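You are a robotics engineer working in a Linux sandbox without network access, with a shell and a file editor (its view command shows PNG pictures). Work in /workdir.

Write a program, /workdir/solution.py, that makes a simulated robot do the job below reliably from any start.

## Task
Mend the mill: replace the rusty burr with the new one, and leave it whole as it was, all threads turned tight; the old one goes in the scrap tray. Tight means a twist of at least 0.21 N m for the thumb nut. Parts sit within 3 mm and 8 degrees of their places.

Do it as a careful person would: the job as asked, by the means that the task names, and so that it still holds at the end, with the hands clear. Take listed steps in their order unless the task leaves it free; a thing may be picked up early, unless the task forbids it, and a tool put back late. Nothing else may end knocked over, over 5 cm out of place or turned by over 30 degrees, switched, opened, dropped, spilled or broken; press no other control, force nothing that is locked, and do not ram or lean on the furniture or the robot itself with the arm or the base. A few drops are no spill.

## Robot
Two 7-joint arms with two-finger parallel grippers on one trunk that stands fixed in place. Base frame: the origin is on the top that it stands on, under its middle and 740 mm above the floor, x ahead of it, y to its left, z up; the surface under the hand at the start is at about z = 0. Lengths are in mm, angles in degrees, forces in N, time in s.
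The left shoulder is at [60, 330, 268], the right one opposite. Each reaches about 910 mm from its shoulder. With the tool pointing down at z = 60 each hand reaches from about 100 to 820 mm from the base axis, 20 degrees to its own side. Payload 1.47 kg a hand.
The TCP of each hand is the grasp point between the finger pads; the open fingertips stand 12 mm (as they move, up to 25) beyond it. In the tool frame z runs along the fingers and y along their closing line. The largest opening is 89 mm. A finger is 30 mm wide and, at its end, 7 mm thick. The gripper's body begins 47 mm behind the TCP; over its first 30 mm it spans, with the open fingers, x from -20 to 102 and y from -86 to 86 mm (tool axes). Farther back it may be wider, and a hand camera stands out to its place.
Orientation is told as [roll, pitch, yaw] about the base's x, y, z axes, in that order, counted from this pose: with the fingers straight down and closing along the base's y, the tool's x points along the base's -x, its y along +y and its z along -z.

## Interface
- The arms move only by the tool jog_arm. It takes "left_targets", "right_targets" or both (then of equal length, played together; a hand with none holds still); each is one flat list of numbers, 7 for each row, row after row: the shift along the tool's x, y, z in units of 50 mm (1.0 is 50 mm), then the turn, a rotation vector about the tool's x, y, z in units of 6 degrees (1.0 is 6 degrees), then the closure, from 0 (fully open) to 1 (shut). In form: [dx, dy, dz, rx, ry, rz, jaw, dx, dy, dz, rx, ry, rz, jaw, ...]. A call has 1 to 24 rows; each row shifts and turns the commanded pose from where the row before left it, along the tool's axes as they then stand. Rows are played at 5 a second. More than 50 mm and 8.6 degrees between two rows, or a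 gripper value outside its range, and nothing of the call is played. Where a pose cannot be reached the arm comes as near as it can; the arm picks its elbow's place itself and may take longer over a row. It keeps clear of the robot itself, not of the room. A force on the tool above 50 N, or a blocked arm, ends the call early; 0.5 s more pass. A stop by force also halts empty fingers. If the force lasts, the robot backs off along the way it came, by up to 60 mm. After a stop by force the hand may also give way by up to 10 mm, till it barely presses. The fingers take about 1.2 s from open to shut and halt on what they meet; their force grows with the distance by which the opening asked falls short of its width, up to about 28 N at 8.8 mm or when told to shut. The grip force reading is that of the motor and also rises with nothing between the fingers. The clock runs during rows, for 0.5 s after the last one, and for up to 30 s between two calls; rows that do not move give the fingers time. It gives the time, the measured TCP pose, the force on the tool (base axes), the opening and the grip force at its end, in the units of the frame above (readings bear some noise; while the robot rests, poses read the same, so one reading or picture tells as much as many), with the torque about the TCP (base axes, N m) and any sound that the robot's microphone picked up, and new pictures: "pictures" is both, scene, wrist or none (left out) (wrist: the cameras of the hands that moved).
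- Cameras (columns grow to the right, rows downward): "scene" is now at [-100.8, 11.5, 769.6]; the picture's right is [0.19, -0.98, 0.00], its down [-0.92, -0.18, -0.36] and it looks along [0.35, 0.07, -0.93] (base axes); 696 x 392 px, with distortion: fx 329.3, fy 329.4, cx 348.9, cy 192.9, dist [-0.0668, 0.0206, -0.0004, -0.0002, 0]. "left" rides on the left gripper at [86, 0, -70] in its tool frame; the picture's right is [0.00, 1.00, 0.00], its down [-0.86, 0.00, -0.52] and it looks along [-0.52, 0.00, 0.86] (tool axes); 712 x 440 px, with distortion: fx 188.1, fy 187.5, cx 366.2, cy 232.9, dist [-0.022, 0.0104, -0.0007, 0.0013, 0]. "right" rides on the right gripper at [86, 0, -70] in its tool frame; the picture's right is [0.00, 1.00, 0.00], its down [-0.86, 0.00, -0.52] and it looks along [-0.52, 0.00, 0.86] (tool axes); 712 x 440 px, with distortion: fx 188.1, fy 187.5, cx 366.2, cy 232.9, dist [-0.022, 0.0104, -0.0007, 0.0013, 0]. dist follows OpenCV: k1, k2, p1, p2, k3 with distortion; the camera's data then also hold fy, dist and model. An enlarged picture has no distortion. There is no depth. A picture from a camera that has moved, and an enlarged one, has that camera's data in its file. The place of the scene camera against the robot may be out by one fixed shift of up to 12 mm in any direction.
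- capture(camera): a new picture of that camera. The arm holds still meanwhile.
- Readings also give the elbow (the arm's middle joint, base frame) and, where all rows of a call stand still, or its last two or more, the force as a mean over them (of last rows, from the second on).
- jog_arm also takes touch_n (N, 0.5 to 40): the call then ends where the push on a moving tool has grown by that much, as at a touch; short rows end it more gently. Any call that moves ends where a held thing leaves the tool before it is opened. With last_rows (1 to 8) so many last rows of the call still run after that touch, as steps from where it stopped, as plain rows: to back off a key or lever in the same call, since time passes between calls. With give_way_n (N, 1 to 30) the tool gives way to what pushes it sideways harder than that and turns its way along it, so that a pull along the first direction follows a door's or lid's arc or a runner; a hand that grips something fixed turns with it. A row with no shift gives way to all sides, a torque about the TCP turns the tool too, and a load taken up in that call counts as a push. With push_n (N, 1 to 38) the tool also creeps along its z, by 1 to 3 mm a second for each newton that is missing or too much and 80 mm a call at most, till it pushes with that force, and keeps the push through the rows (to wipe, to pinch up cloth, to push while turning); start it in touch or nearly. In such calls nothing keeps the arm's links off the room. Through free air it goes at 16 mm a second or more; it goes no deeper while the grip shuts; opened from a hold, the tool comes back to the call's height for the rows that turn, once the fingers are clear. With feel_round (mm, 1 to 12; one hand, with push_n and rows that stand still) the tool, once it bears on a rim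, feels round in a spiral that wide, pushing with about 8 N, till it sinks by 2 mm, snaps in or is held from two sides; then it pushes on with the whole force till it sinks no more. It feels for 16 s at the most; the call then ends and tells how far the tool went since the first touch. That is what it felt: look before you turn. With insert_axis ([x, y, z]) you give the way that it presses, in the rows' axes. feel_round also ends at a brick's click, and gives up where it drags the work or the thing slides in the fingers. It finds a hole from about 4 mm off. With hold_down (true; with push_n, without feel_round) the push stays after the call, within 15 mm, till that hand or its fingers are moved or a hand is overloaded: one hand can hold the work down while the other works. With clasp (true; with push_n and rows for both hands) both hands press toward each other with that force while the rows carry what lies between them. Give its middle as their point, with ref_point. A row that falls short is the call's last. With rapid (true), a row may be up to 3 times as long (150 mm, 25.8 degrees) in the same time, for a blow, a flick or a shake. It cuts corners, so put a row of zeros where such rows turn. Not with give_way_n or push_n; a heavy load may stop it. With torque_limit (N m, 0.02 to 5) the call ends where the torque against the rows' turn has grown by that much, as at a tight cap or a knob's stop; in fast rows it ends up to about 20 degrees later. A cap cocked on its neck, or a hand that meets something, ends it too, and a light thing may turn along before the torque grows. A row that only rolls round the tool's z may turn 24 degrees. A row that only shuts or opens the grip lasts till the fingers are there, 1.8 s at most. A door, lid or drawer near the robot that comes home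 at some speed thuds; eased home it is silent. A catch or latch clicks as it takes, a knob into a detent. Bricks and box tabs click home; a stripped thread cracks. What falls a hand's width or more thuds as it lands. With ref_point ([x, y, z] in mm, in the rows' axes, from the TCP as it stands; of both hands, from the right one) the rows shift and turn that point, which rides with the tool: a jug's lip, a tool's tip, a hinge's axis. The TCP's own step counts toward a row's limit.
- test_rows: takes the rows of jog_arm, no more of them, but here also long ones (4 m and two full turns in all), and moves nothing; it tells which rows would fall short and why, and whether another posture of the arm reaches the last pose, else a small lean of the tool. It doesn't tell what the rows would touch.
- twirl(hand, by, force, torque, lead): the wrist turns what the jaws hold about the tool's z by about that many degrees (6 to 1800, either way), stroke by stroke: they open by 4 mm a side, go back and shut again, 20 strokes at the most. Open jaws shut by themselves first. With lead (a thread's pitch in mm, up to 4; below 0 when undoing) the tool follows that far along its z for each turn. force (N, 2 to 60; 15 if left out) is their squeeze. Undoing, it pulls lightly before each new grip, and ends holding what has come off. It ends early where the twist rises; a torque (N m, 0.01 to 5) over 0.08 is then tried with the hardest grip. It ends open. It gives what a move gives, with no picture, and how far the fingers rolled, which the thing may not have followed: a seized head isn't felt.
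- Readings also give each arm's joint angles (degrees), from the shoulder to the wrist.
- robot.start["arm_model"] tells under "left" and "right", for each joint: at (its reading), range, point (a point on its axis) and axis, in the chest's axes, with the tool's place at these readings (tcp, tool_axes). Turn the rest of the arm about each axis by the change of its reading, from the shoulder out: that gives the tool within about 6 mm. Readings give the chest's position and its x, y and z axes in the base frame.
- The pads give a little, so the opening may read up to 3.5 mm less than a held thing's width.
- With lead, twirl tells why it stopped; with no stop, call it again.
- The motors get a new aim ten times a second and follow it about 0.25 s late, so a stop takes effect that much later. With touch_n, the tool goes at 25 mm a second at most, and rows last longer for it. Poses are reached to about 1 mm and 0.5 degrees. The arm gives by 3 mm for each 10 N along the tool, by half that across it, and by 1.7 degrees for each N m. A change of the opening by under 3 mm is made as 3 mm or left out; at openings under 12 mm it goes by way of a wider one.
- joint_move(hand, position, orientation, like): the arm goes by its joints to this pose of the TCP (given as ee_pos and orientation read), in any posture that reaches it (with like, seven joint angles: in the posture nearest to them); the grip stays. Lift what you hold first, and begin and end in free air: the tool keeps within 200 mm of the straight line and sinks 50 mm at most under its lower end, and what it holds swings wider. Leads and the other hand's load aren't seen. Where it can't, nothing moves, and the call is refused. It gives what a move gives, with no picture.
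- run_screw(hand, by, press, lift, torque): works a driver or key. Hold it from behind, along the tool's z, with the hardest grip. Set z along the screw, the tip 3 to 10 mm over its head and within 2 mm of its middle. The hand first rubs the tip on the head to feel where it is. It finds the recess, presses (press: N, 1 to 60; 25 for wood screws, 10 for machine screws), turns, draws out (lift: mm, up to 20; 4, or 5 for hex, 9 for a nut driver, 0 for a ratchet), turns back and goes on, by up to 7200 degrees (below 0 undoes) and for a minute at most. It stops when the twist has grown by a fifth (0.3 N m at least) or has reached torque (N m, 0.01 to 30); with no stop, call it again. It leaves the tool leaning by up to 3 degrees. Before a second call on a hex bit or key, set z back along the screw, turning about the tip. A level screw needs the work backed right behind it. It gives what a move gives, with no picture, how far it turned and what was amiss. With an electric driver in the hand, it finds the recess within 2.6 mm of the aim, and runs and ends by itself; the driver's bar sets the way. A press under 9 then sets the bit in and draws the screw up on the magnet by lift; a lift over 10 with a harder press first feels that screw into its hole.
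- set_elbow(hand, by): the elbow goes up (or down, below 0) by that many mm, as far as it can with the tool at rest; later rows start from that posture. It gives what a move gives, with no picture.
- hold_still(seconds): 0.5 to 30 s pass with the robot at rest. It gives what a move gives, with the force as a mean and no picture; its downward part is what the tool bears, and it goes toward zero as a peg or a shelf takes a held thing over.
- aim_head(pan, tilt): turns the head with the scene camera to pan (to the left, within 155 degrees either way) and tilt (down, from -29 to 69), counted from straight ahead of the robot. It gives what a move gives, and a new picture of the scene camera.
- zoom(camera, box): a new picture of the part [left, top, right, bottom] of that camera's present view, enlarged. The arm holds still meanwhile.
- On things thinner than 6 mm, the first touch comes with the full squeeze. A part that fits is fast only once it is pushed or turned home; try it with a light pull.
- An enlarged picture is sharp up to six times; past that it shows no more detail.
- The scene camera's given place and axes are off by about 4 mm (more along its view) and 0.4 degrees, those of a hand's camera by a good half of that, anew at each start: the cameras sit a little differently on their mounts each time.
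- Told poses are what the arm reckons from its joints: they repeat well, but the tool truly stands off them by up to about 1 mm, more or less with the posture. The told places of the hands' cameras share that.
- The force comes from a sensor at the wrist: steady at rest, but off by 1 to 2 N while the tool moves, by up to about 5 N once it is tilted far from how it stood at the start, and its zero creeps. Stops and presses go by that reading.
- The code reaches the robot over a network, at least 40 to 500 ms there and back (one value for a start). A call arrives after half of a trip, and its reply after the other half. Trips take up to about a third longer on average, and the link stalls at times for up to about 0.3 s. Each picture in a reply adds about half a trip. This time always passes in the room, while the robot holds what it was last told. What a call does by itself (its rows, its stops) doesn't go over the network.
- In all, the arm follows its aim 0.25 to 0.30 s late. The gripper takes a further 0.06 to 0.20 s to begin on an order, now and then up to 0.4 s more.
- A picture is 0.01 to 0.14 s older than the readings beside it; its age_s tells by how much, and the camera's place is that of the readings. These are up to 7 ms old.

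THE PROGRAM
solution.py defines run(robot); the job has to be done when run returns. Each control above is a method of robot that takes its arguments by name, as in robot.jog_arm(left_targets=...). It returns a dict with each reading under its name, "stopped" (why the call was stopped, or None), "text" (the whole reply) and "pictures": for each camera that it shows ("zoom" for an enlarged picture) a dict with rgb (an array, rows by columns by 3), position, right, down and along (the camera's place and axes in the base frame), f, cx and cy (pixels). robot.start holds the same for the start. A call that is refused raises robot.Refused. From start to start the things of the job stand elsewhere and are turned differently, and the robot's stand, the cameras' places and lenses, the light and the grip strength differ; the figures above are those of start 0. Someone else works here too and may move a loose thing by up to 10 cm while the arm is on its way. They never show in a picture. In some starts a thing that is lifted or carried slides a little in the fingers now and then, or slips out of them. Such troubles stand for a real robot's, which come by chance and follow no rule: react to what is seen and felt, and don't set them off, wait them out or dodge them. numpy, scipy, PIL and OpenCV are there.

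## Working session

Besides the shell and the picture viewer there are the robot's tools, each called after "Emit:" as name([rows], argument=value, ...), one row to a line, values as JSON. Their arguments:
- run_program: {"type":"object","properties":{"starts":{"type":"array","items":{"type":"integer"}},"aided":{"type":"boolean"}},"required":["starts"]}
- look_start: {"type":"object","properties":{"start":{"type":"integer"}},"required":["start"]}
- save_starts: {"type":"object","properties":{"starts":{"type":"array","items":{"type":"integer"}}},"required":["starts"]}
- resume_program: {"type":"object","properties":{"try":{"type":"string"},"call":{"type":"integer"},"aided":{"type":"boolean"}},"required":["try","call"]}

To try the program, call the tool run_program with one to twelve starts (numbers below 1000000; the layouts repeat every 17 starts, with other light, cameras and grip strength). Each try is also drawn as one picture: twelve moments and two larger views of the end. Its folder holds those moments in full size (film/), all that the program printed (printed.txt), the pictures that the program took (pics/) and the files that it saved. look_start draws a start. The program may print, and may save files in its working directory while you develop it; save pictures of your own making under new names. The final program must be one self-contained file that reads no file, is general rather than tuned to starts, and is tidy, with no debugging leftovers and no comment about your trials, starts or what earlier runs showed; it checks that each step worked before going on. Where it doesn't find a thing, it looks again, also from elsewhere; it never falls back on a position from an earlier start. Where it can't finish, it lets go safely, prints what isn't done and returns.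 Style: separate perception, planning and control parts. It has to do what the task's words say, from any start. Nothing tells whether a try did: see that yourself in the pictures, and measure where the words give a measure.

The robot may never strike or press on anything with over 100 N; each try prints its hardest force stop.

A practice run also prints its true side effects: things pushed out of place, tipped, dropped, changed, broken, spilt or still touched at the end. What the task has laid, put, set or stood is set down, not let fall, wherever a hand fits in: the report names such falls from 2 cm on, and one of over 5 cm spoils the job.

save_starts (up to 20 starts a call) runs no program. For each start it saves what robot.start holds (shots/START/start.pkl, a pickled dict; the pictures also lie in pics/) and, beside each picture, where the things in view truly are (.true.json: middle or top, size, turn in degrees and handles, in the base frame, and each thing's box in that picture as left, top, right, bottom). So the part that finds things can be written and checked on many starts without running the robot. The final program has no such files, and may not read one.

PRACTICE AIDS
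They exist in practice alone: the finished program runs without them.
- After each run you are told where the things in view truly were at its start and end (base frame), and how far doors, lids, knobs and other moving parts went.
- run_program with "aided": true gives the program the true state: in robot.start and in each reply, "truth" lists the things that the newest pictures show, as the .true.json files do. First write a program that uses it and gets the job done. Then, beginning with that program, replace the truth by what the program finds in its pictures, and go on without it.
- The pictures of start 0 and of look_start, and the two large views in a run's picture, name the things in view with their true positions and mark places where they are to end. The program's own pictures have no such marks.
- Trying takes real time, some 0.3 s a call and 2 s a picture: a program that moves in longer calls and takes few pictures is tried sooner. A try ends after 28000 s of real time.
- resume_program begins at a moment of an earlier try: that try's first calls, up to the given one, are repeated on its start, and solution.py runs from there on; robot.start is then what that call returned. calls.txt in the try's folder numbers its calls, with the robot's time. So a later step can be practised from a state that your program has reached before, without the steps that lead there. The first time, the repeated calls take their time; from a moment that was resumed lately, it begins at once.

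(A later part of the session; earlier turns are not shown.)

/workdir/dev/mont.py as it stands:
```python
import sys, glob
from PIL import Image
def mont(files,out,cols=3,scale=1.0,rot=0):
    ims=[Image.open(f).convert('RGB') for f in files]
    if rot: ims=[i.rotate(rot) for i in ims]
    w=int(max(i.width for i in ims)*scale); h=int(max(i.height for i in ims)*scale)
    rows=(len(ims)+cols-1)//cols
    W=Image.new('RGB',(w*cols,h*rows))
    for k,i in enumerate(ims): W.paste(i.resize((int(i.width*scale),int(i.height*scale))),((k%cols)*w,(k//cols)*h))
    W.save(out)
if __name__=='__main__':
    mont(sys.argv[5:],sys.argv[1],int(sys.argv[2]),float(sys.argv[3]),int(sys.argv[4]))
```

View /tmp/a.png

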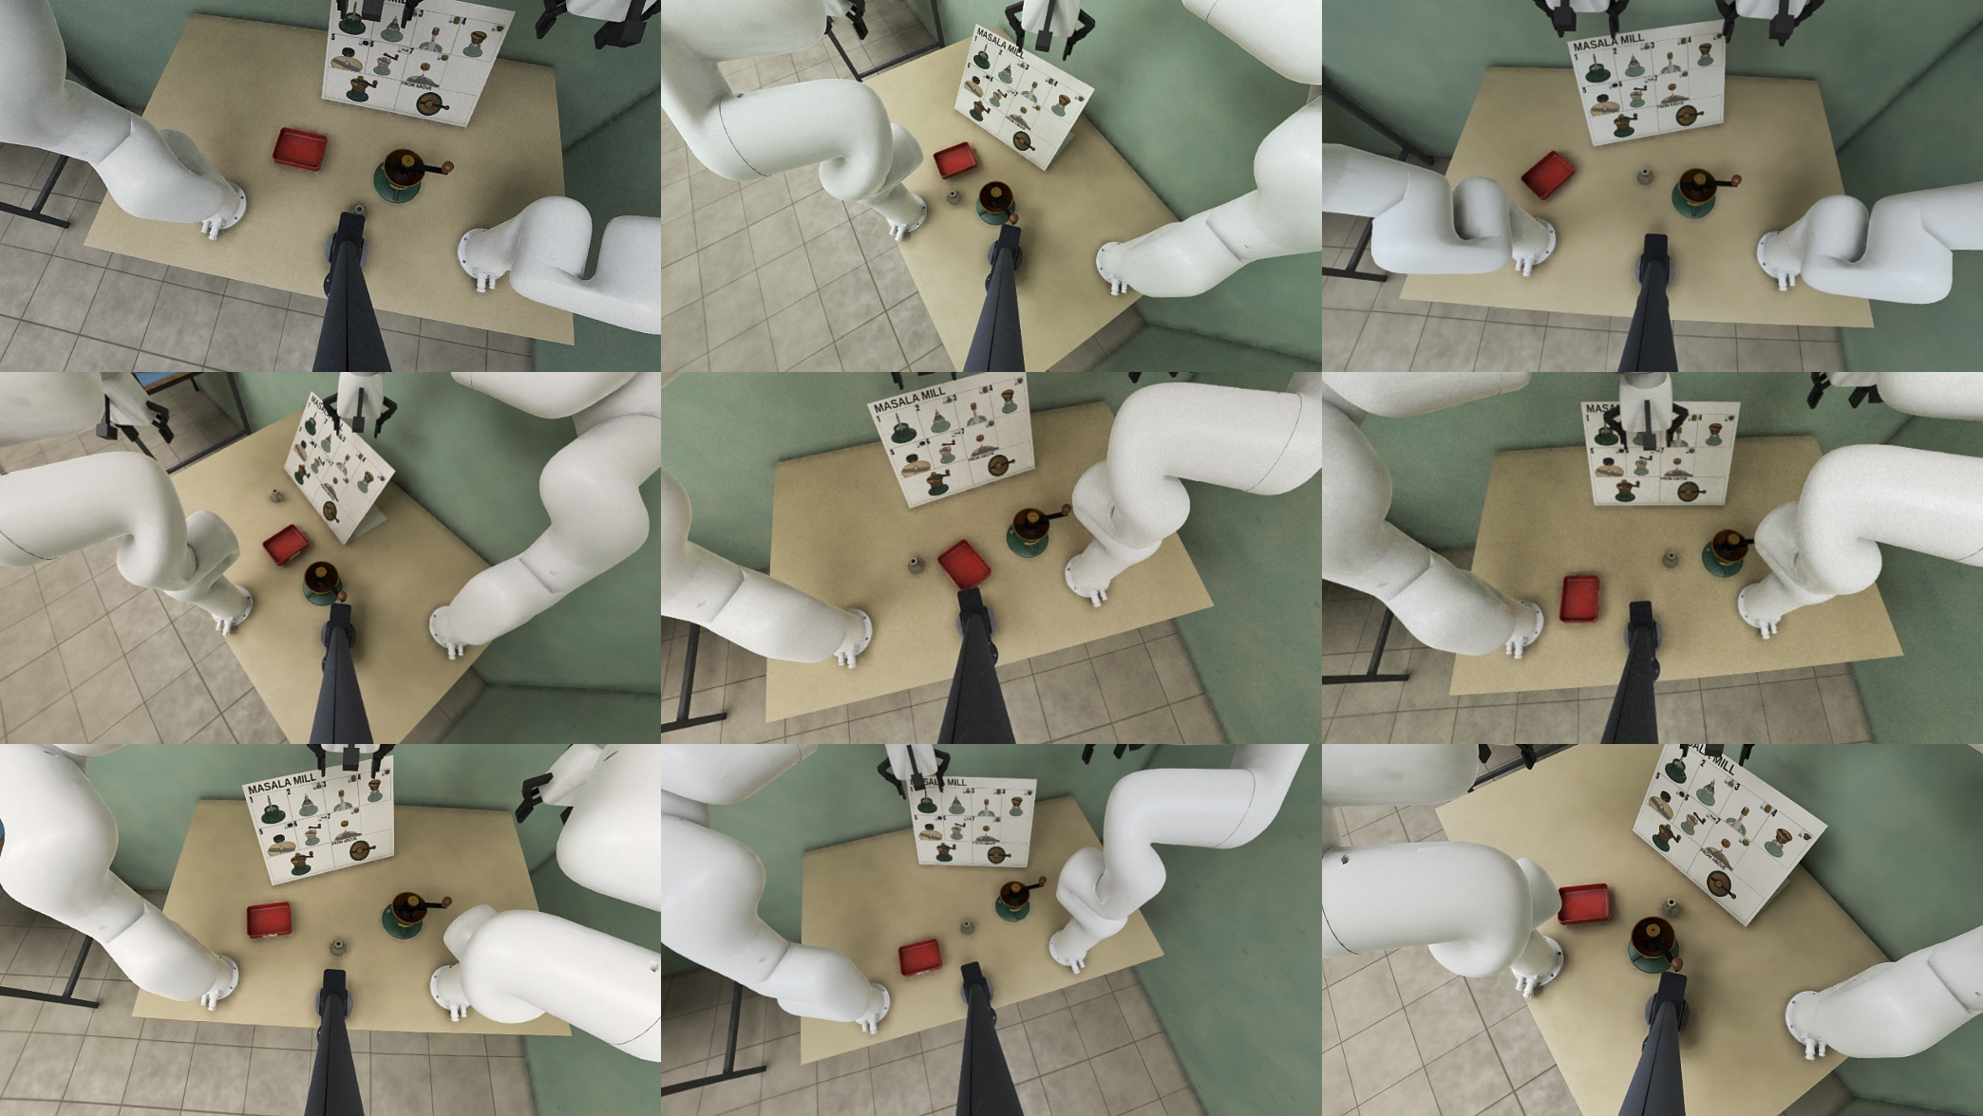

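View /tmp/b.png

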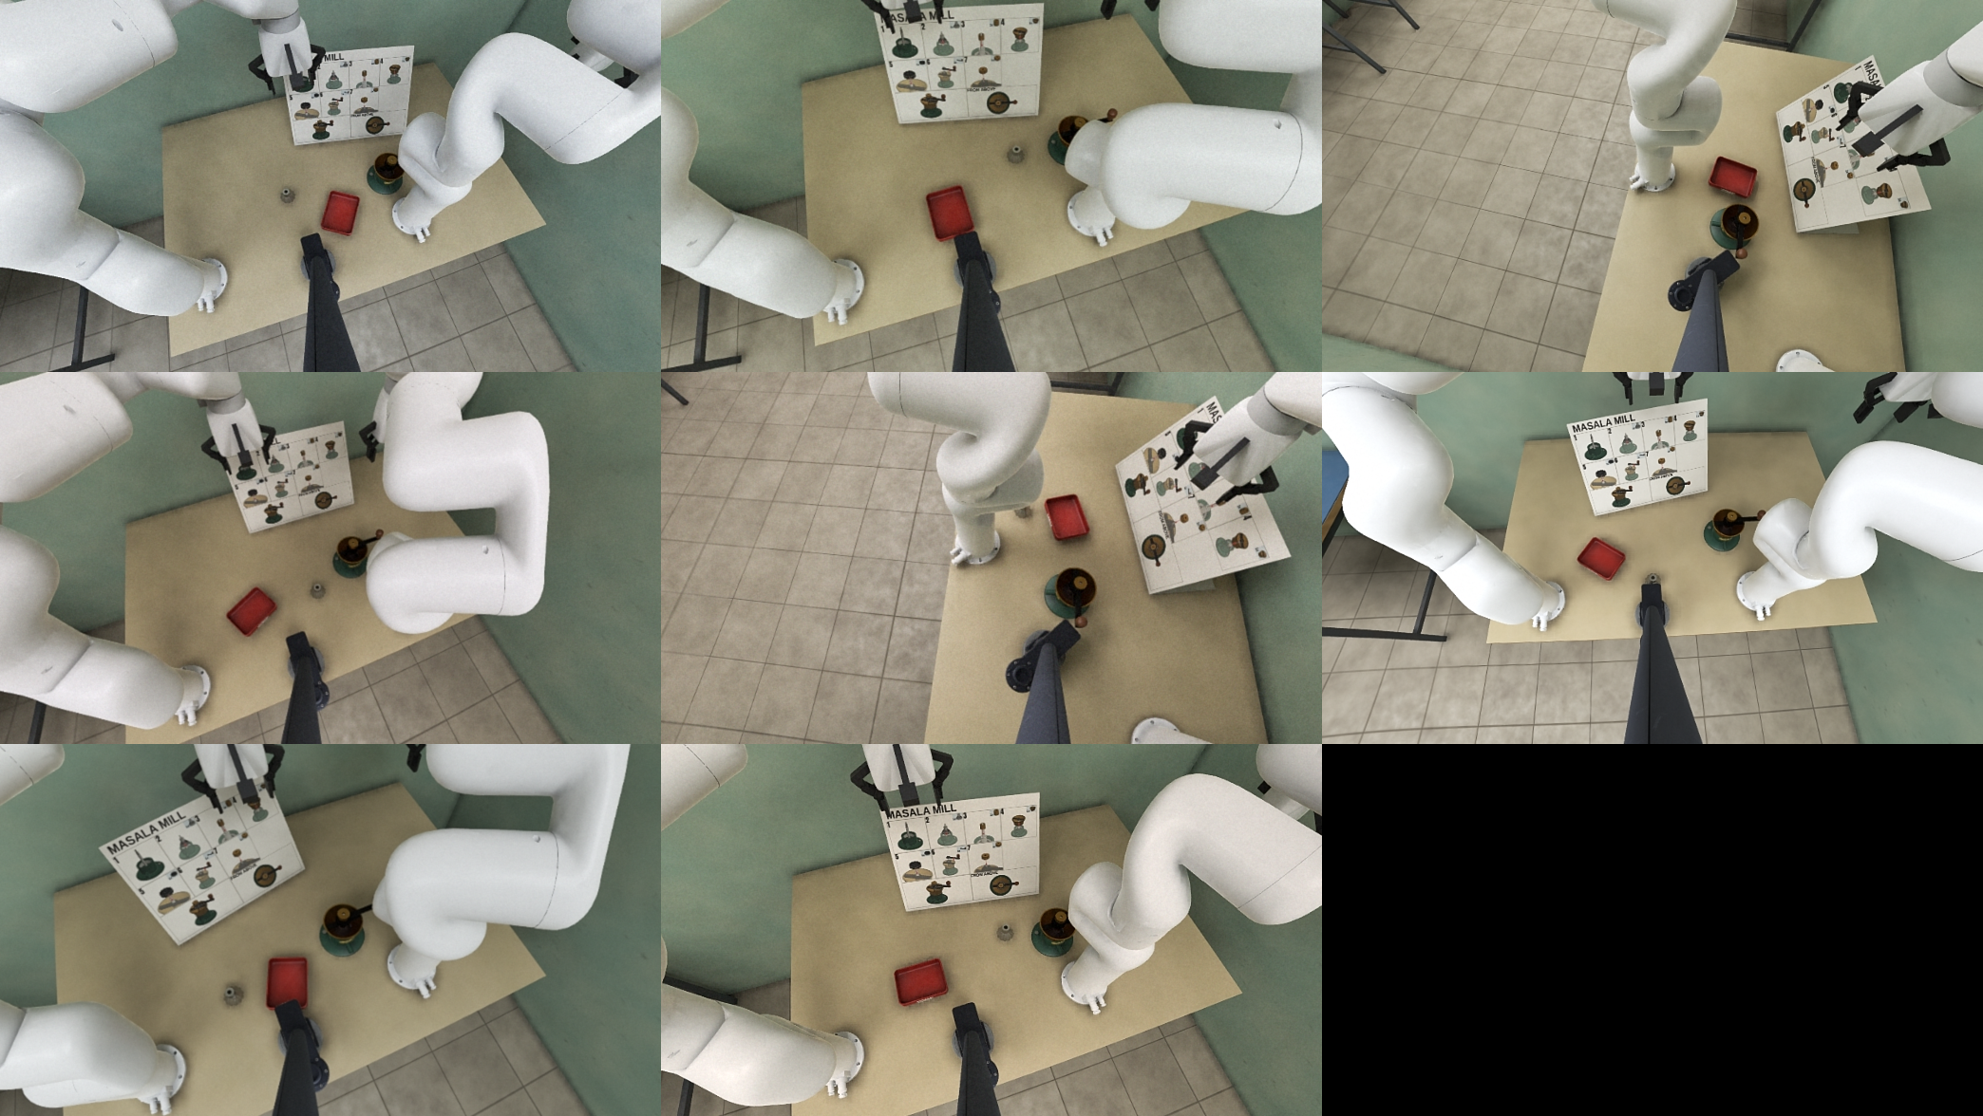

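```bash
cd /workdir && for r in runs/0{02,03,04,05,06,07,08,09,10,11,12,13,14,15,16}*; do echo $r $(ls $r/pics/*.png 2>/dev/null | wc -l); done; ls runs/008_start0/pics/*.png | xargs -n1 basename | tr '\n' ' '; echo; ls runs/009_start0/pics/*.png | xargs -n1 basename | tr '\n' ' '; echo; cat dev/e4.py dev/e5.py
```

```text
runs/002_start0 11
runs/003_start0 13
runs/004_start0 21
runs/005_start0 12
runs/006_start0 13
runs/007_start0 8
runs/008_start0 41
runs/009_start0 25
runs/010_start0 13
runs/011_start0 65
runs/012_start0 17
runs/013_start0 18
runs/014_start0 34
runs/015_start0 50
runs/016_start0 29
056_zoom.png 063_zoom.png 069_zoom.png 070_left.png 075_left.png 076_zoom.png 079_zoom.png 081_zoom.png 083_zoom.png 090_zoom.png 095_zoom.png 096_left.png 102_left.png 103_zoom.png 106_zoom.png 108_zoom.png 110_zoom.png 116_zoom.png 122_zoom.png 123_left.png 128_left.png 129_zoom.png 132_zoom.png 135_zoom.png 137_zoom.png 143_zoom.png 148_zoom.png 149_left.png 155_left.png 156_zoom.png 159_zoom.png 161_zoom.png 163_zoom.png 169_zoom.png 175_zoom.png 176_left.png 181_left.png 182_zoom.png 185_zoom.png 187_zoom.png 189_zoom.png 
207_left.png 208_zoom.png 210_left.png 212_left.png 213_zoom.png 224_left.png 225_zoom.png 227_left.png 229_left.png 230_zoom.png 240_left.png 241_zoom.png 244_left.png 246_left.png 247_zoom.png 257_left.png 258_zoom.png 260_left.png 262_left.png 263_zoom.png 274_left.png 275_zoom.png 277_left.png 279_left.png 280_zoom.png 
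def run(robot):
    L=Arm(robot,'left')
    M=[212,-100]
    L.show('s',1)
    L.go(M+[143],down(90),ang=8); L.go(M+[143],down(0),ang=8); L.show('back',1)
    L.zoom_at(M+[120],45)
    L.grip(20,2); L.show('grip')
    for dz in (1,2,3,5,10,25):
        L.goz(143+dz,step=2); L.show('up')
    truth(robot,'left','nut','crank')
    L.zoom_at(M+[125],60)
    L.goz(200)
    L.go([330,0,200]); L.goz(40); L.goz(15,step=2,touch_n=3); L.show('set')
    L.grip(45,2); L.goz(200)
    truth(robot,'left','nut','crank')
    L.go(M+[150]); L.zoom_at(M+[110],40)
    L.go([260,-100,140]); L.zoom_at(M+[110],40)
    L.go([170,-100,150]); L.zoom_at(M+[110],40)
def run(robot):
    L=Arm(robot,'left')
    M=[212,-100]
    def views(z,half=40):
        L.go(M+[170],down(-90)); L.zoom_at(M+[z],half)
        L.go([212,-40,150]); L.zoom_at(M+[z],half)
        L.go([212,-160,170]); L.zoom_at(M+[z],half)
        L.go(M+[170])
    def take(name,tip,w,spot,h):
        L.grip(w+14); L.go(M+[170],down(-90))
        L.goz(tip+25,step=8,touch_n=4); L.show('at '+name)
        L.grip(0,2); L.show('grip')
        z=L.cp[2]
        L.zoom_at(M+[tip+8],50)
        for dz in (3,8,20):
            L.goz(z+dz,step=3,touch_n=8); L.show('up')
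        L.goz(z+h,step=8,touch_n=8); L.show('up')
        L.zoom_at(M+[tip+8+h],60)
        truth(robot,'left',name)
        L.go(list(spot)+[L.cp[2]]); L.goz(z-(122-h)+25); L.goz(15,step=2,touch_n=3); L.show('set')
        L.grip(w+14,2); truth(robot,'left',name); L.zoom_at(list(spot)+[10],70); L.goz(200)
    L.goz(170); L.go(M+[170],down(-90))
    take('crank',103,22,[330,-100],35)
    views(110)
    take('collar',93,38,[260,40],45)
    views(105)
    take('hopper',82,20,[150,-220],90)
    views(95,50)
    take('bush',68,19,[200,40],70)
    views(85,60)
    take('rusty',56,20,[247,167],110)
    views(70,70)
```

```bash
cd /workdir && cat dev/e6.py dev/e7.py dev/e8b.py dev/e9.py | head -220
```

```text
def run(robot):
    L=Arm(robot,'left')
    M=[212,-100]
    for yaw in (-90,0,-45,-135,180):
        rows=L.rows(np.array([105,-14,200.]),down(yaw),step=400,ang=200)+[[0,0,145/50,0,0,0,L.jaw]]
        r=robot.test_rows(left_targets=[float(x) for r in rows for x in r]); print(yaw,r['text'], [k for k in r])
    def put(name,spot,tip0,w,tipmill,h,yaw=-90,off=(0,0)):
        L.goz(200); L.grip(w+14); L.go(list(spot)+[200],down(yaw))
        L.goz(tip0+45); L.goz(tip0+25,step=8,touch_n=4); L.show('at '+name)
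        L.grip(0,2); L.show('grip')
        z=tipmill+25
        L.goz(z+h); L.go([M[0]+off[0],M[1]+off[1],z+h],down(-90)); truth(robot,'left',name)
        L.zoom_at(M+[tipmill+h],60)
        L.goz(z-4,step=4,touch_n=5); L.show('down')
        truth(robot,'left',name)
        L.grip(w+14,2); truth(robot,'left',name); L.zoom_at(M+[tipmill+8],60); L.goz(200)
    put('burr',[105,-14],30,22,56,103,yaw=0)
    put('bush',[200,40],2,19,68,62)
    put('hopper',[151,-221],38,22,82,84)
    put('collar',[259,40],2,38,93,37)
    put('crank',[330,-98],2,22,103,27)
def run(robot):
    L=Arm(robot,'left')
    M=[212,-100]
    def roll(deg,per=24,dz=0,**kw):
        n=int(np.ceil(abs(deg)/per))
        return L.play([[0,0,dz/n/50,0,0,deg/n/6,L.jaw]]*n,**kw)
    def tr():
        r=robot.capture(camera='left'); t={t['name']:t for t in r['truth']}
        n=t['thumb nut']; c=t['mill crank']
        print('    nut',n['centre'],n['yaw'],n['tilt'],'crank',c['centre'],c['yaw'],c['tilt'])
        return n
    L.go([330,0,200],down(0)); L.grip(43); L.goz(50); L.goz(30,step=8); L.grip(0,2); L.show('grip')
    L.goz(165); L.go(M+[165],down(0)); roll(-200); L.show('above',1); tr()
    L.goz(155); L.goz(144.5,step=1.5); L.show('down'); n=tr()
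    for k in range(12):
        for j in range(2 if k<7 else 10):
            if k<7: roll(120,dz=0.33,torque_limit=0.15)
            else: roll(24,per=6,dz=0.066,torque_limit=0.12)
            L.show('turn'); n=tr()
            if L.last['stopped']: break
        if L.last['stopped']: break
        L.grip(38); roll(-240); L.grip(0); L.show('regrip')
    L.zoom_at(M+[120],45)
    for k in range(25):
        roll(1.5,per=1.5); L.show('tight'); tr()
        if abs(L.rd('torque')[2])>0.7: break
    L.grip(38); L.zoom_at(M+[120],45); tr()
def run(robot):
    L=Arm(robot,'left')
    def roll(deg,per=24,dz=0,**kw):
        n=int(np.ceil(abs(deg)/per))
        return L.play([[0,0,dz/n/50,0,0,deg/n/6,L.jaw]]*n,**kw)
    def tr():
        r=robot.capture(camera='left'); t={t['name']:t for t in r['truth']}
        n=t['thumb nut']; c=t['mill crank']
        print(L.rd('orientation')[2],'Tz',L.rd('torque')[2],'w',L.rd('gripper_width'),'nut',n['yaw'],'crank',c['yaw'],c['tilt'])
    L.grip(0,2)
    for k in range(5):
        roll(5,per=2.5); tr()
    L.grip(38); L.grip(0); roll(-200); tr(); roll(120); tr()
    for k in range(22):
        roll(5,per=2.5); tr()
def run(robot):
    L=Arm(robot,'left')
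    M=[212,-100]
    def roll(deg,per=24,dz=0,**kw):
        n=int(np.ceil(abs(deg)/per))
        return L.play([[0,0,dz/n/50,0,0,deg/n/6,L.jaw]]*n,**kw)
    def tr(tag=''):
        r=robot.capture(camera='left'); t={t['name']:t for t in r['truth']}
        n=t['thumb nut']
        ex=[t for t in L.last['text'].split('\n') if not t.startswith(('time','left','right','chest','head','stopped'))]
        print(tag,'yaw',L.rd('orientation')[2],'z',L.p[2],'Fz',L.rd('force')[2],'Tz',L.rd('torque')[2],'w',L.rd('gripper_width'),'nut',n['centre'][2],n['yaw'],(L.last['stopped'] or '')[:20],ex)
    L.go([330,0,200],down(0)); L.grip(43); L.goz(50); L.goz(30,step=8); L.grip(0,2)
    L.goz(165); L.go(M+[165],down(0)); roll(-200)
    L.goz(155); L.goz(145,step=1.5); tr('down')
    for k in range(8):
        roll(240,dz=0.66); tr('fast')
        L.grip(38); roll(-240); L.grip(0)
    roll(200,dz=0.5);tr('fast'); L.grip(38); roll(-210); L.grip(0)
    for k in range(40):
        roll(5,per=2.5,dz=0.014); tr()
        if abs(L.rd('torque')[2])>0.7: break
```

```bash
cd /workdir && P=runs/008_start0/pics; python3 dev/mont.py /tmp/a.png 3 0.9 0 $P/{056,063,069,076,079,090,095,103,106}_zoom.png; python3 dev/mont.py /tmp/b.png 3 0.9 0 $P/{116,122,129,132,143,148,156,169,175}_zoom.png; P=runs/009_start0/pics;  python3 dev/mont.py /tmp/c.png 3 0.9 0 $P/{208,213,225,230,241,247,258,275,280}_zoom.png
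```

```text
(no output)
```

View /tmp/a.png

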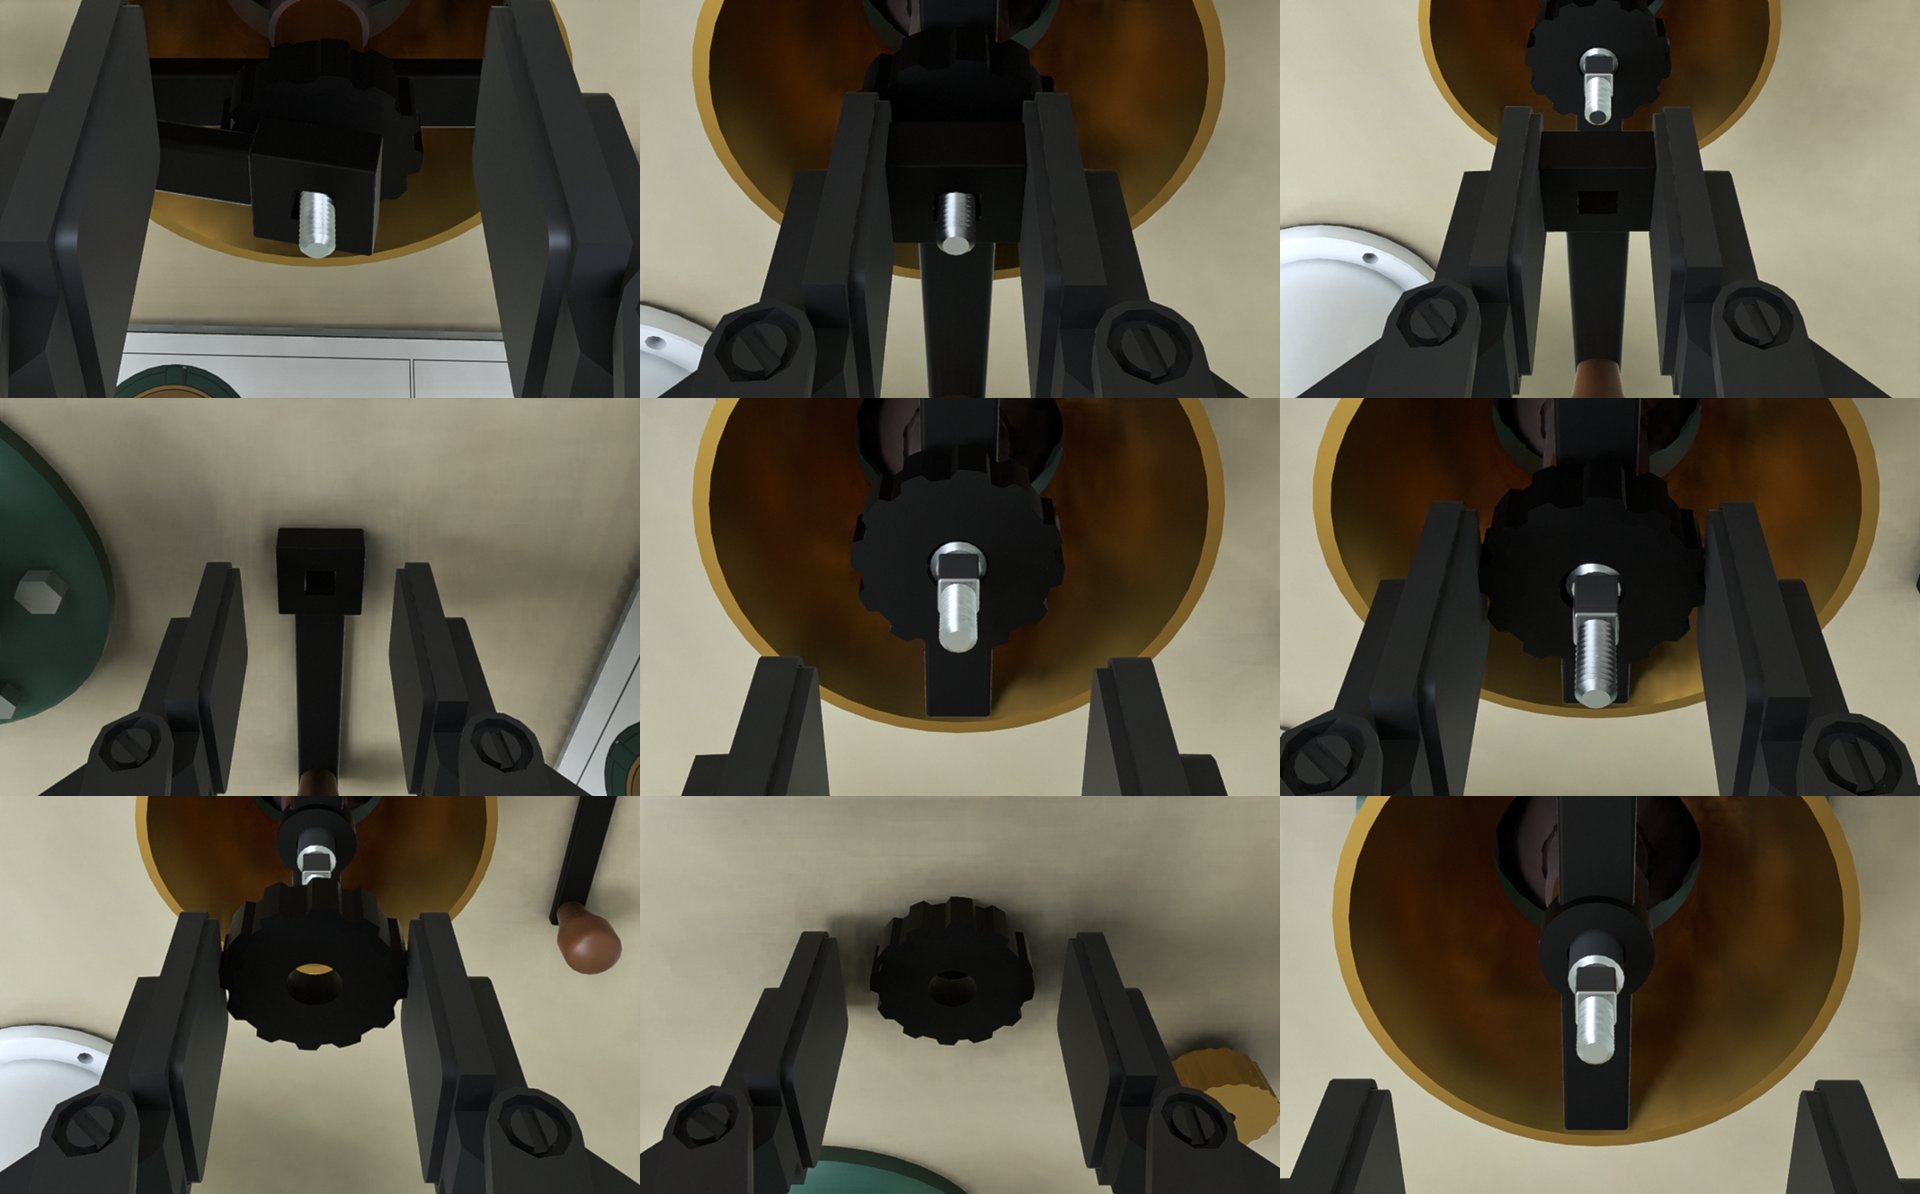

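View /tmp/b.png

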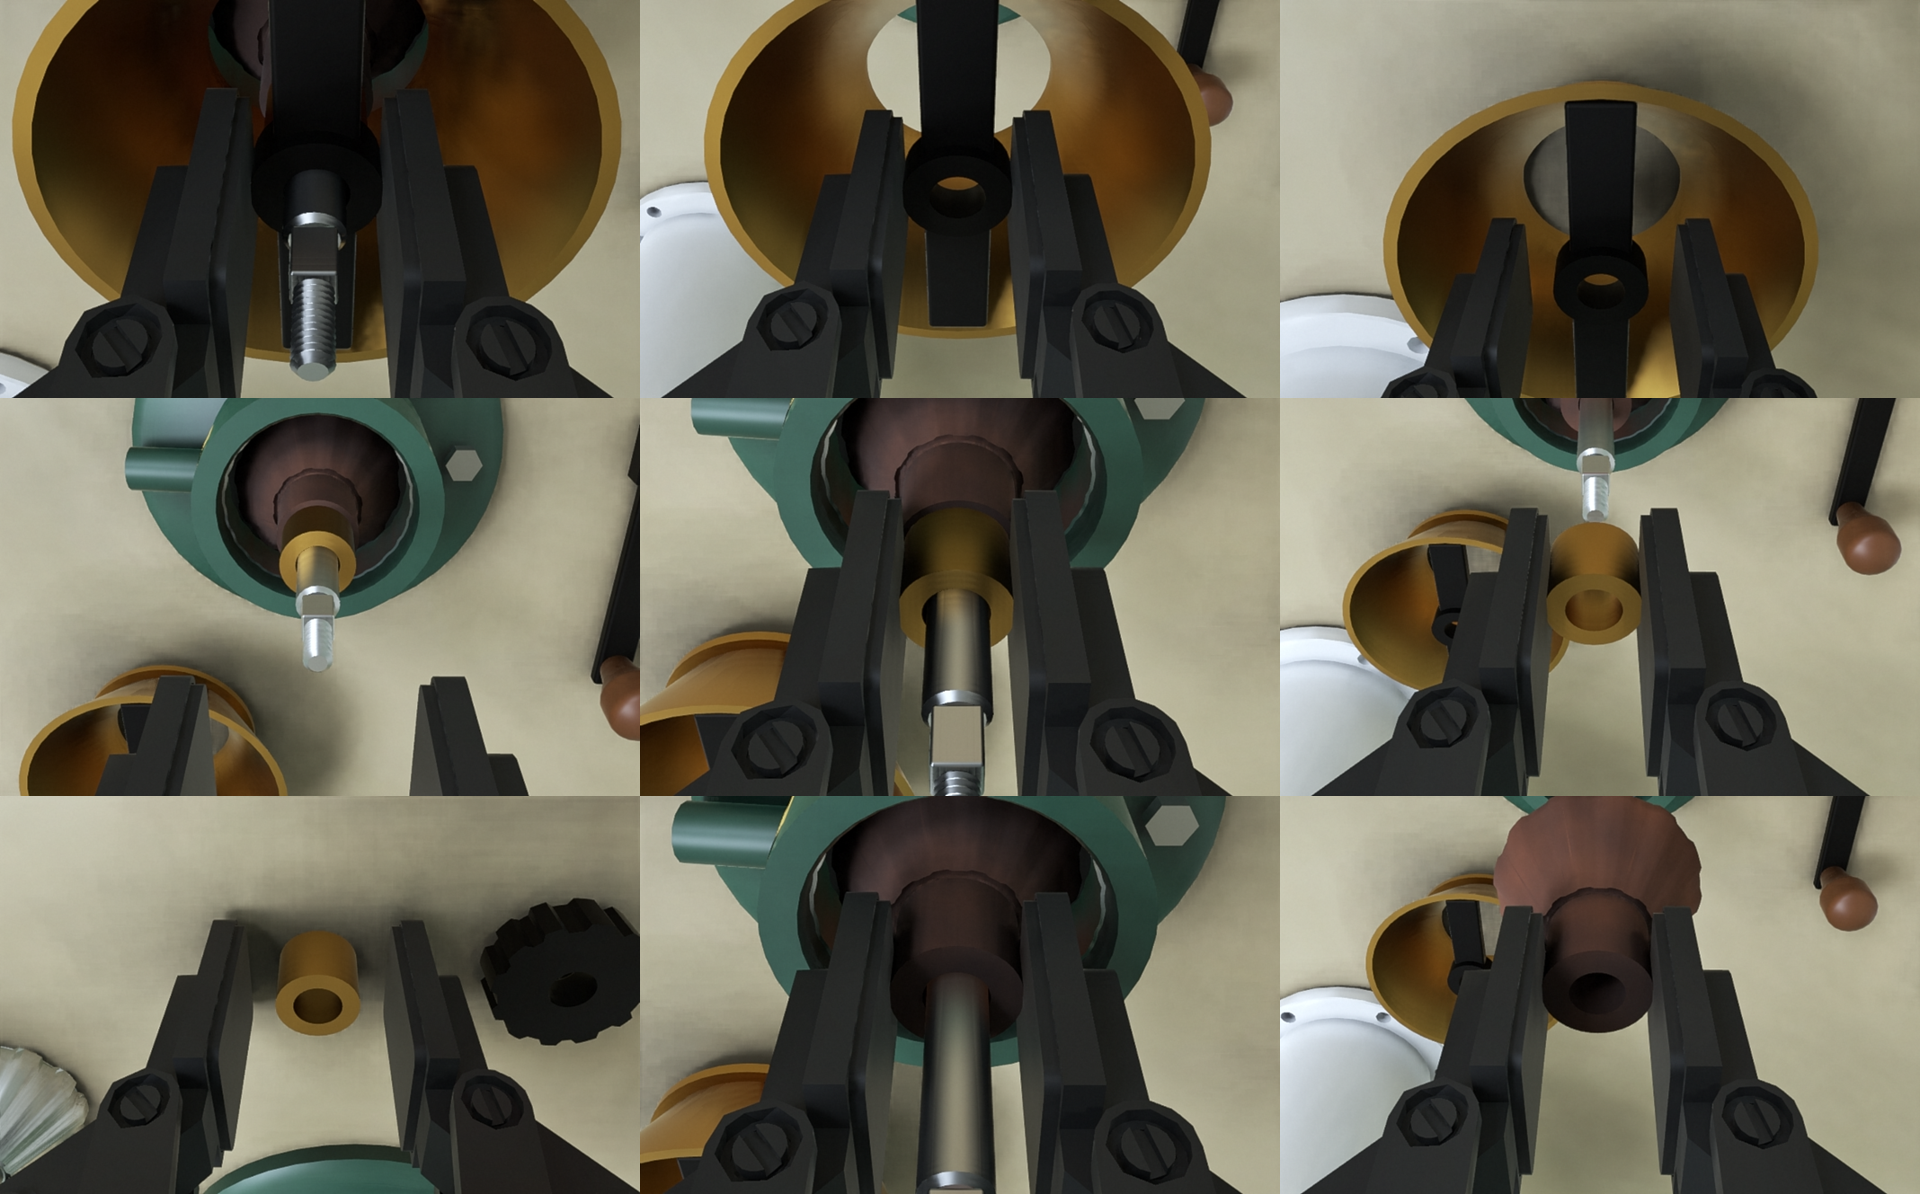

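View /tmp/c.png

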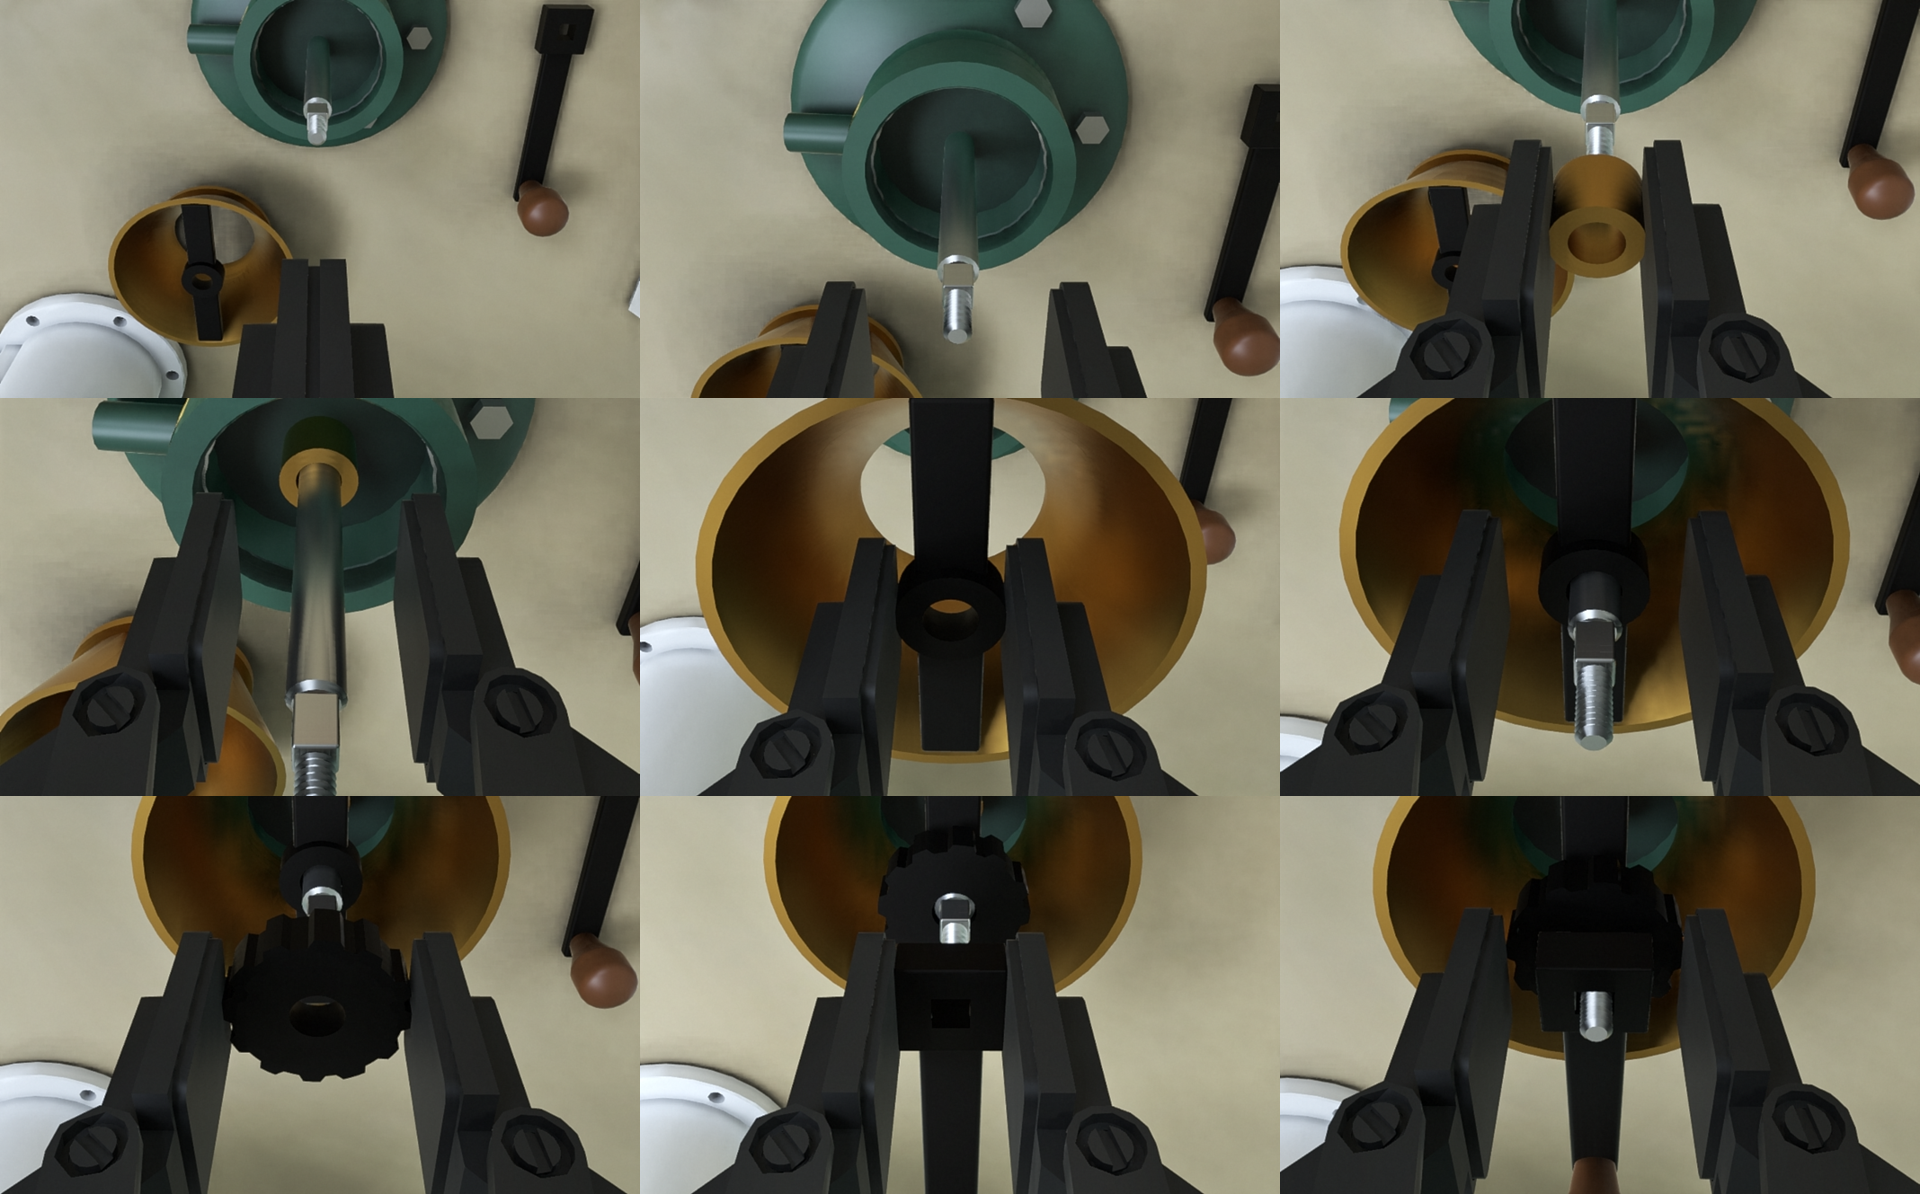

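```bash
cd /workdir && cat > dev/kin.py <<'E'
import numpy as np, pickle
from scipy.spatial.transform import Rotation as Rot
def fk(m,q,chest=np.array([0,0,268.])):
    P=np.array(m['point']+[m['tcp']],float); A=np.array(m['axis'],float); T=np.array(m['tool_axes'],float)
    for i in range(7):
        R=Rot.from_rotvec(A[i]/np.linalg.norm(A[i])*np.radians(q[i]-m['at'][i])).as_matrix()
        P[i+1:]=(P[i+1:]-P[i])@R.T+P[i]; A[i+1:]=A[i+1:]@R.T; T=T@R.T
    return P+chest,A,T
if __name__=='__main__':
    np.set_printoptions(precision=2,suppress=True,linewidth=150)
    s=pickle.load(open('shots/1/start.pkl','rb'))
    for h in('left','right'):
        m=s['arm_model'][h]
        for q in([0]*7,[0,0,0,90,0,90,0],[0,0,0,160,0,-20,0],[0,0,0,170,0,-10,0]):
            P,A,T=fk(m,q); print(h,q,'\n',P,'\n',A,'\n',T)
E
python3 dev/kin.py | head -90; cat runs/017_start10/printed.txt | cut -c1-260 | head -50
```

```text
left [0, 0, 0, 0, 0, 0, 0] 
 [[  60.    330.    268.  ]
 [  60.    330.    268.  ]
 [  60.01  330.05  561.01]
 [ 112.49  330.03  561.  ]
 [  35.02  330.05  903.55]
 [  35.02  330.05  903.55]
 [ -40.91  330.02 1000.54]
 [ -40.84  329.94 1150.34]] 
 [[ 0.  0. -1.]
 [-0.  1.  0.]
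 [-0.  0. -1.]
 [-0.  1. -0.]
 [-0. -0. -1.]
 [-0.  1. -0.]
 [-0. -0. -1.]] 
 [[-1. -0.  0.]
 [ 0. -1.  0.]
 [ 0.  0.  1.]]
left [0, 0, 0, 90, 0, 90, 0] 
 [[ 60.   330.   268.  ]
 [ 60.   330.   268.  ]
 [ 60.01 330.05 561.01]
 [112.49 330.03 561.  ]
 [455.04 330.08 638.47]
 [455.04 330.08 638.47]
 [530.97 330.08 541.48]
 [530.9  330.   391.68]] 
 [[ 0.  0. -1.]
 [-0.  1.  0.]
 [-0.  0. -1.]
 [-0.  1. -0.]
 [-1. -0.  0.]
 [-0.  1.  0.]
 [ 0. -0.  1.]] 
 [[ 1.  0. -0.]
 [ 0. -1. -0.]
 [-0.  0. -1.]]
left [0, 0, 0, 160, 0, -20, 0] 
 [[ 60.   330.   268.  ]
 [ 60.   330.   268.  ]
 [ 60.01 330.05 561.01]
 [112.49 330.03 561.  ]
 [302.46 330.06 265.6 ]
 [302.46 330.06 265.6 ]
 [422.97 330.04 240.1 ]
 [519.21 329.97 125.31]] 
 [[ 0.    0.   -1.  ]
 [-0.    1.    0.  ]
 [-0.    0.   -1.  ]
 [-0.    1.   -0.  ]
 [-0.34 -0.    0.94]
 [-0.    1.    0.  ]
 [-0.64 -0.    0.77]] 
 [[ 0.77 -0.    0.64]
 [-0.   -1.   -0.  ]
 [ 0.64  0.   -0.77]]
left [0, 0, 0, 170, 0, -10, 0] 
 [[ 60.   330.   268.  ]
 [ 60.   330.   268.  ]
 [ 60.01 330.05 561.01]
 [112.49 330.03 561.  ]
 [248.28 330.05 237.1 ]
 [248.28 330.05 237.1 ]
 [352.8  330.04 171.92]
 [403.97 329.96  31.14]] 
 [[ 0.    0.   -1.  ]
 [-0.    1.    0.  ]
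 [-0.    0.   -1.  ]
 [-0.    1.   -0.  ]
 [-0.17  0.    0.98]
 [-0.    1.    0.  ]
 [-0.34 -0.    0.94]] 
 [[ 0.94 -0.    0.34]
 [-0.   -1.   -0.  ]
 [ 0.34  0.   -0.94]]
right [0, 0, 0, 0, 0, 0, 0] 
 [[  60.   -330.    268.  ]
 [  60.   -330.    268.  ]
 [  60.03 -329.95  561.05]
 [ 112.5  -329.96  560.99]
 [  34.95 -329.97  903.53]
 [  34.95 -329.97  903.53]
 [ -41.02 -330.   1000.58]
 [ -41.02 -330.   1150.38]] 
 [[ 0.  0.  1.]
 [ 0.  1.  0.]
 [ 0.  0.  1.]
 [ 0.  1.  0.]
 [ 0.  0.  1.]
mill [262.0, -350.0]
left hand would fall short: row 1, 2 (row 1: the arm is stretched; short by 51.0 mm and 0.0 degrees; another posture of the arm reaches the last pose)
left 80 -180:Jp -150:Jp -120:Jp -90:Jp -60:Xp -30:Xp 0:Xp 30:Xp 60:Xp 90:Xp 120:Xp 150:Xp
left hand would fall short: row 1, 2 (row 1: the arm is stretched; short by 51.0 mm and 0.0 degrees; another posture of the arm reaches the last pose)
left 140 -180:Jp -150:Jp -120:Jp -90:Jp -60:Xp -30:Xp 0:Xp 30:Xp 60:Xp 90:Xp 120:Xp 150:Xp
right 80 -180:BODYp -150:BODYp -120:BODYp -90:BODYp -60:BODYp -30:BODYp 0:ok 30:ok 60:ok 90:ok 120:ok 150:ok
right 140 -180:BODYp -150:BODYp -120:BODYp -90:BODYp -60:ok -30:ok 0:ok 30:ok 60:ok 90:ok 120:ok 150:ok
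```

```bash
cd /workdir && cat > dev/layouts.py <<'E'
import json,glob,numpy as np
def layout(n):
    T={}
    for g in glob.glob(f'/workdir/shots/{n}/pics/*.true.json'):
        for t in json.load(open(g))['things']: T[t['name']]=t
    return T
def xy(t): return np.array((t.get('centre') or t['top'])[:2])
if __name__=='__main__':
    out={}
    for n in range(17):
        T=layout(n); s=f'{n:2d} '
        out[n]=[xy(T[k]).tolist() for k in ('thumb nut','new burr','scrap tray')]+[T['mill crank']['yaw']]
        for k in ('thumb nut','new burr','scrap tray'):
            p=xy(T[k]); s+=f"{k[-4:]} ({p[0]:4.0f},{p[1]:4.0f}) L{np.linalg.norm(p-[60,330]):4.0f} R{np.linalg.norm(p-[60,-330]):4.0f} | "
        print(s)
    print(out)
E
python3 dev/layouts.py
```

```text
 0  nut ( 212,-100) L 456 R 276 | burr ( 105, -14) L 347 R 319 | tray ( 247, 167) L 248 R 531 | 
 1  nut ( 150,  62) L 283 R 402 | burr ( 146, 200) L 156 R 537 | tray ( 272, 233) L 233 R 602 | 
 2  nut ( 212,-100) L 456 R 276 | burr ( 268,  41) L 356 R 425 | tray ( 254, 323) L 194 R 681 | 
 3  nut ( 150,  62) L 283 R 402 | burr ( 479, 273) L 423 R 734 | tray ( 279, 200) L 255 R 573 | 
 4  nut ( 212,-200) L 551 R 200 | burr ( 203, 129) L 247 R 481 | tray ( 165,  -3) L 349 R 343 | 
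 5  nut ( 212,-250) L 600 R 172 | burr ( 215, -94) L 451 R 282 | tray ( 115, 166) L 173 R 499 | 
 6  nut ( 262,-200) L 567 R 240 | burr ( 163,  -8) L 353 R 338 | tray ( 238, 202) L 219 R 561 | 
 7  nut ( 262,-200) L 567 R 240 | burr ( 222, -23) L 388 R 347 | tray ( 159, 150) L 205 R 490 | 
 8  nut ( 150,  62) L 283 R 402 | burr ( 266,  41) L 355 R 424 | tray ( 227, 261) L 181 R 614 | 
 9  nut ( 212,-300) L 648 R 155 | burr ( 249,  35) L 350 R 411 | tray ( 135,-113) L 449 R 230 | 
10  nut ( 262,-350) L 709 R 203 | burr ( 278,-192) L 566 R 258 | tray ( 160,  25) L 321 R 369 | 
11  nut ( 150,  62) L 283 R 402 | burr ( 269, 389) L 217 R 749 | tray ( 250, 183) L 240 R 547 | 
12  nut ( 262,-250) L 614 R 217 | burr ( 200,-107) L 459 R 263 | tray ( 209, 107) L 268 R 462 | 
13  nut ( 150,  62) L 283 R 402 | burr ( 229, 327) L 169 R 678 | tray ( 306, 227) L 267 R 609 | 
14  nut ( 262,-250) L 614 R 217 | burr ( 110,  -7) L 341 R 327 | tray ( 189, 155) L 217 R 502 | 
15  nut ( 212,-200) L 551 R 200 | burr ( 167, 118) L 237 R 461 | tray ( 140, -18) L 357 R 322 | 
16  nut ( 212,-300) L 648 R 155 | burr ( 266,-172) L 543 R 260 | tray ( 188,  94) L 268 R 443 | 
{0: [[212.0, -100.0], [105.0, -14.0], [247.0, 167.0], -90.0], 1: [[150.0, 62.0], [146.0, 200.0], [272.0, 233.0], -135.0], 2: [[212.0, -100.0], [268.0, 41.0], [254.0, 323.0], -90.0], 3: [[150.0, 62.0], [479.0, 273.0], [279.0, 200.0], -135.0], 4: [[212.0, -200.0], [203.0, 129.0], [165.0, -3.0], -90.0], 5: [[212.0, -250.0], [215.0, -94.0], [115.0, 166.0], -90.0], 6: [[262.0, -200.0], [163.0, -8.0], [238.0, 202.0], -90.0], 7: [[262.0, -200.0], [222.0, -23.0], [159.0, 150.0], -90.0], 8: [[150.0, 62.0], [266.0, 41.0], [227.0, 261.0], -135.0], 9: [[212.0, -300.0], [249.0, 35.0], [135.0, -113.0], -90.0], 10: [[262.0, -350.0], [278.0, -192.0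], [160.0, 25.0], -90.0], 11: [[150.0, 62.0], [269.0, 389.0], [250.0, 183.0], -135.0], 12: [[262.0, -250.0], [200.0, -107.0], [209.0, 107.0], -90.0], 13: [[150.0, 62.0], [229.0, 327.0], [306.0, 227.0], -135.0], 14: [[262.0, -250.0], [110.0, -7.0], [189.0, 155.0], -90.0], 15: [[212.0, -200.0], [167.0, 118.0], [140.0, -18.0], -90.0], 16: [[212.0, -300.0], [266.0, -172.0], [188.0, 94.0], -90.0]}
```

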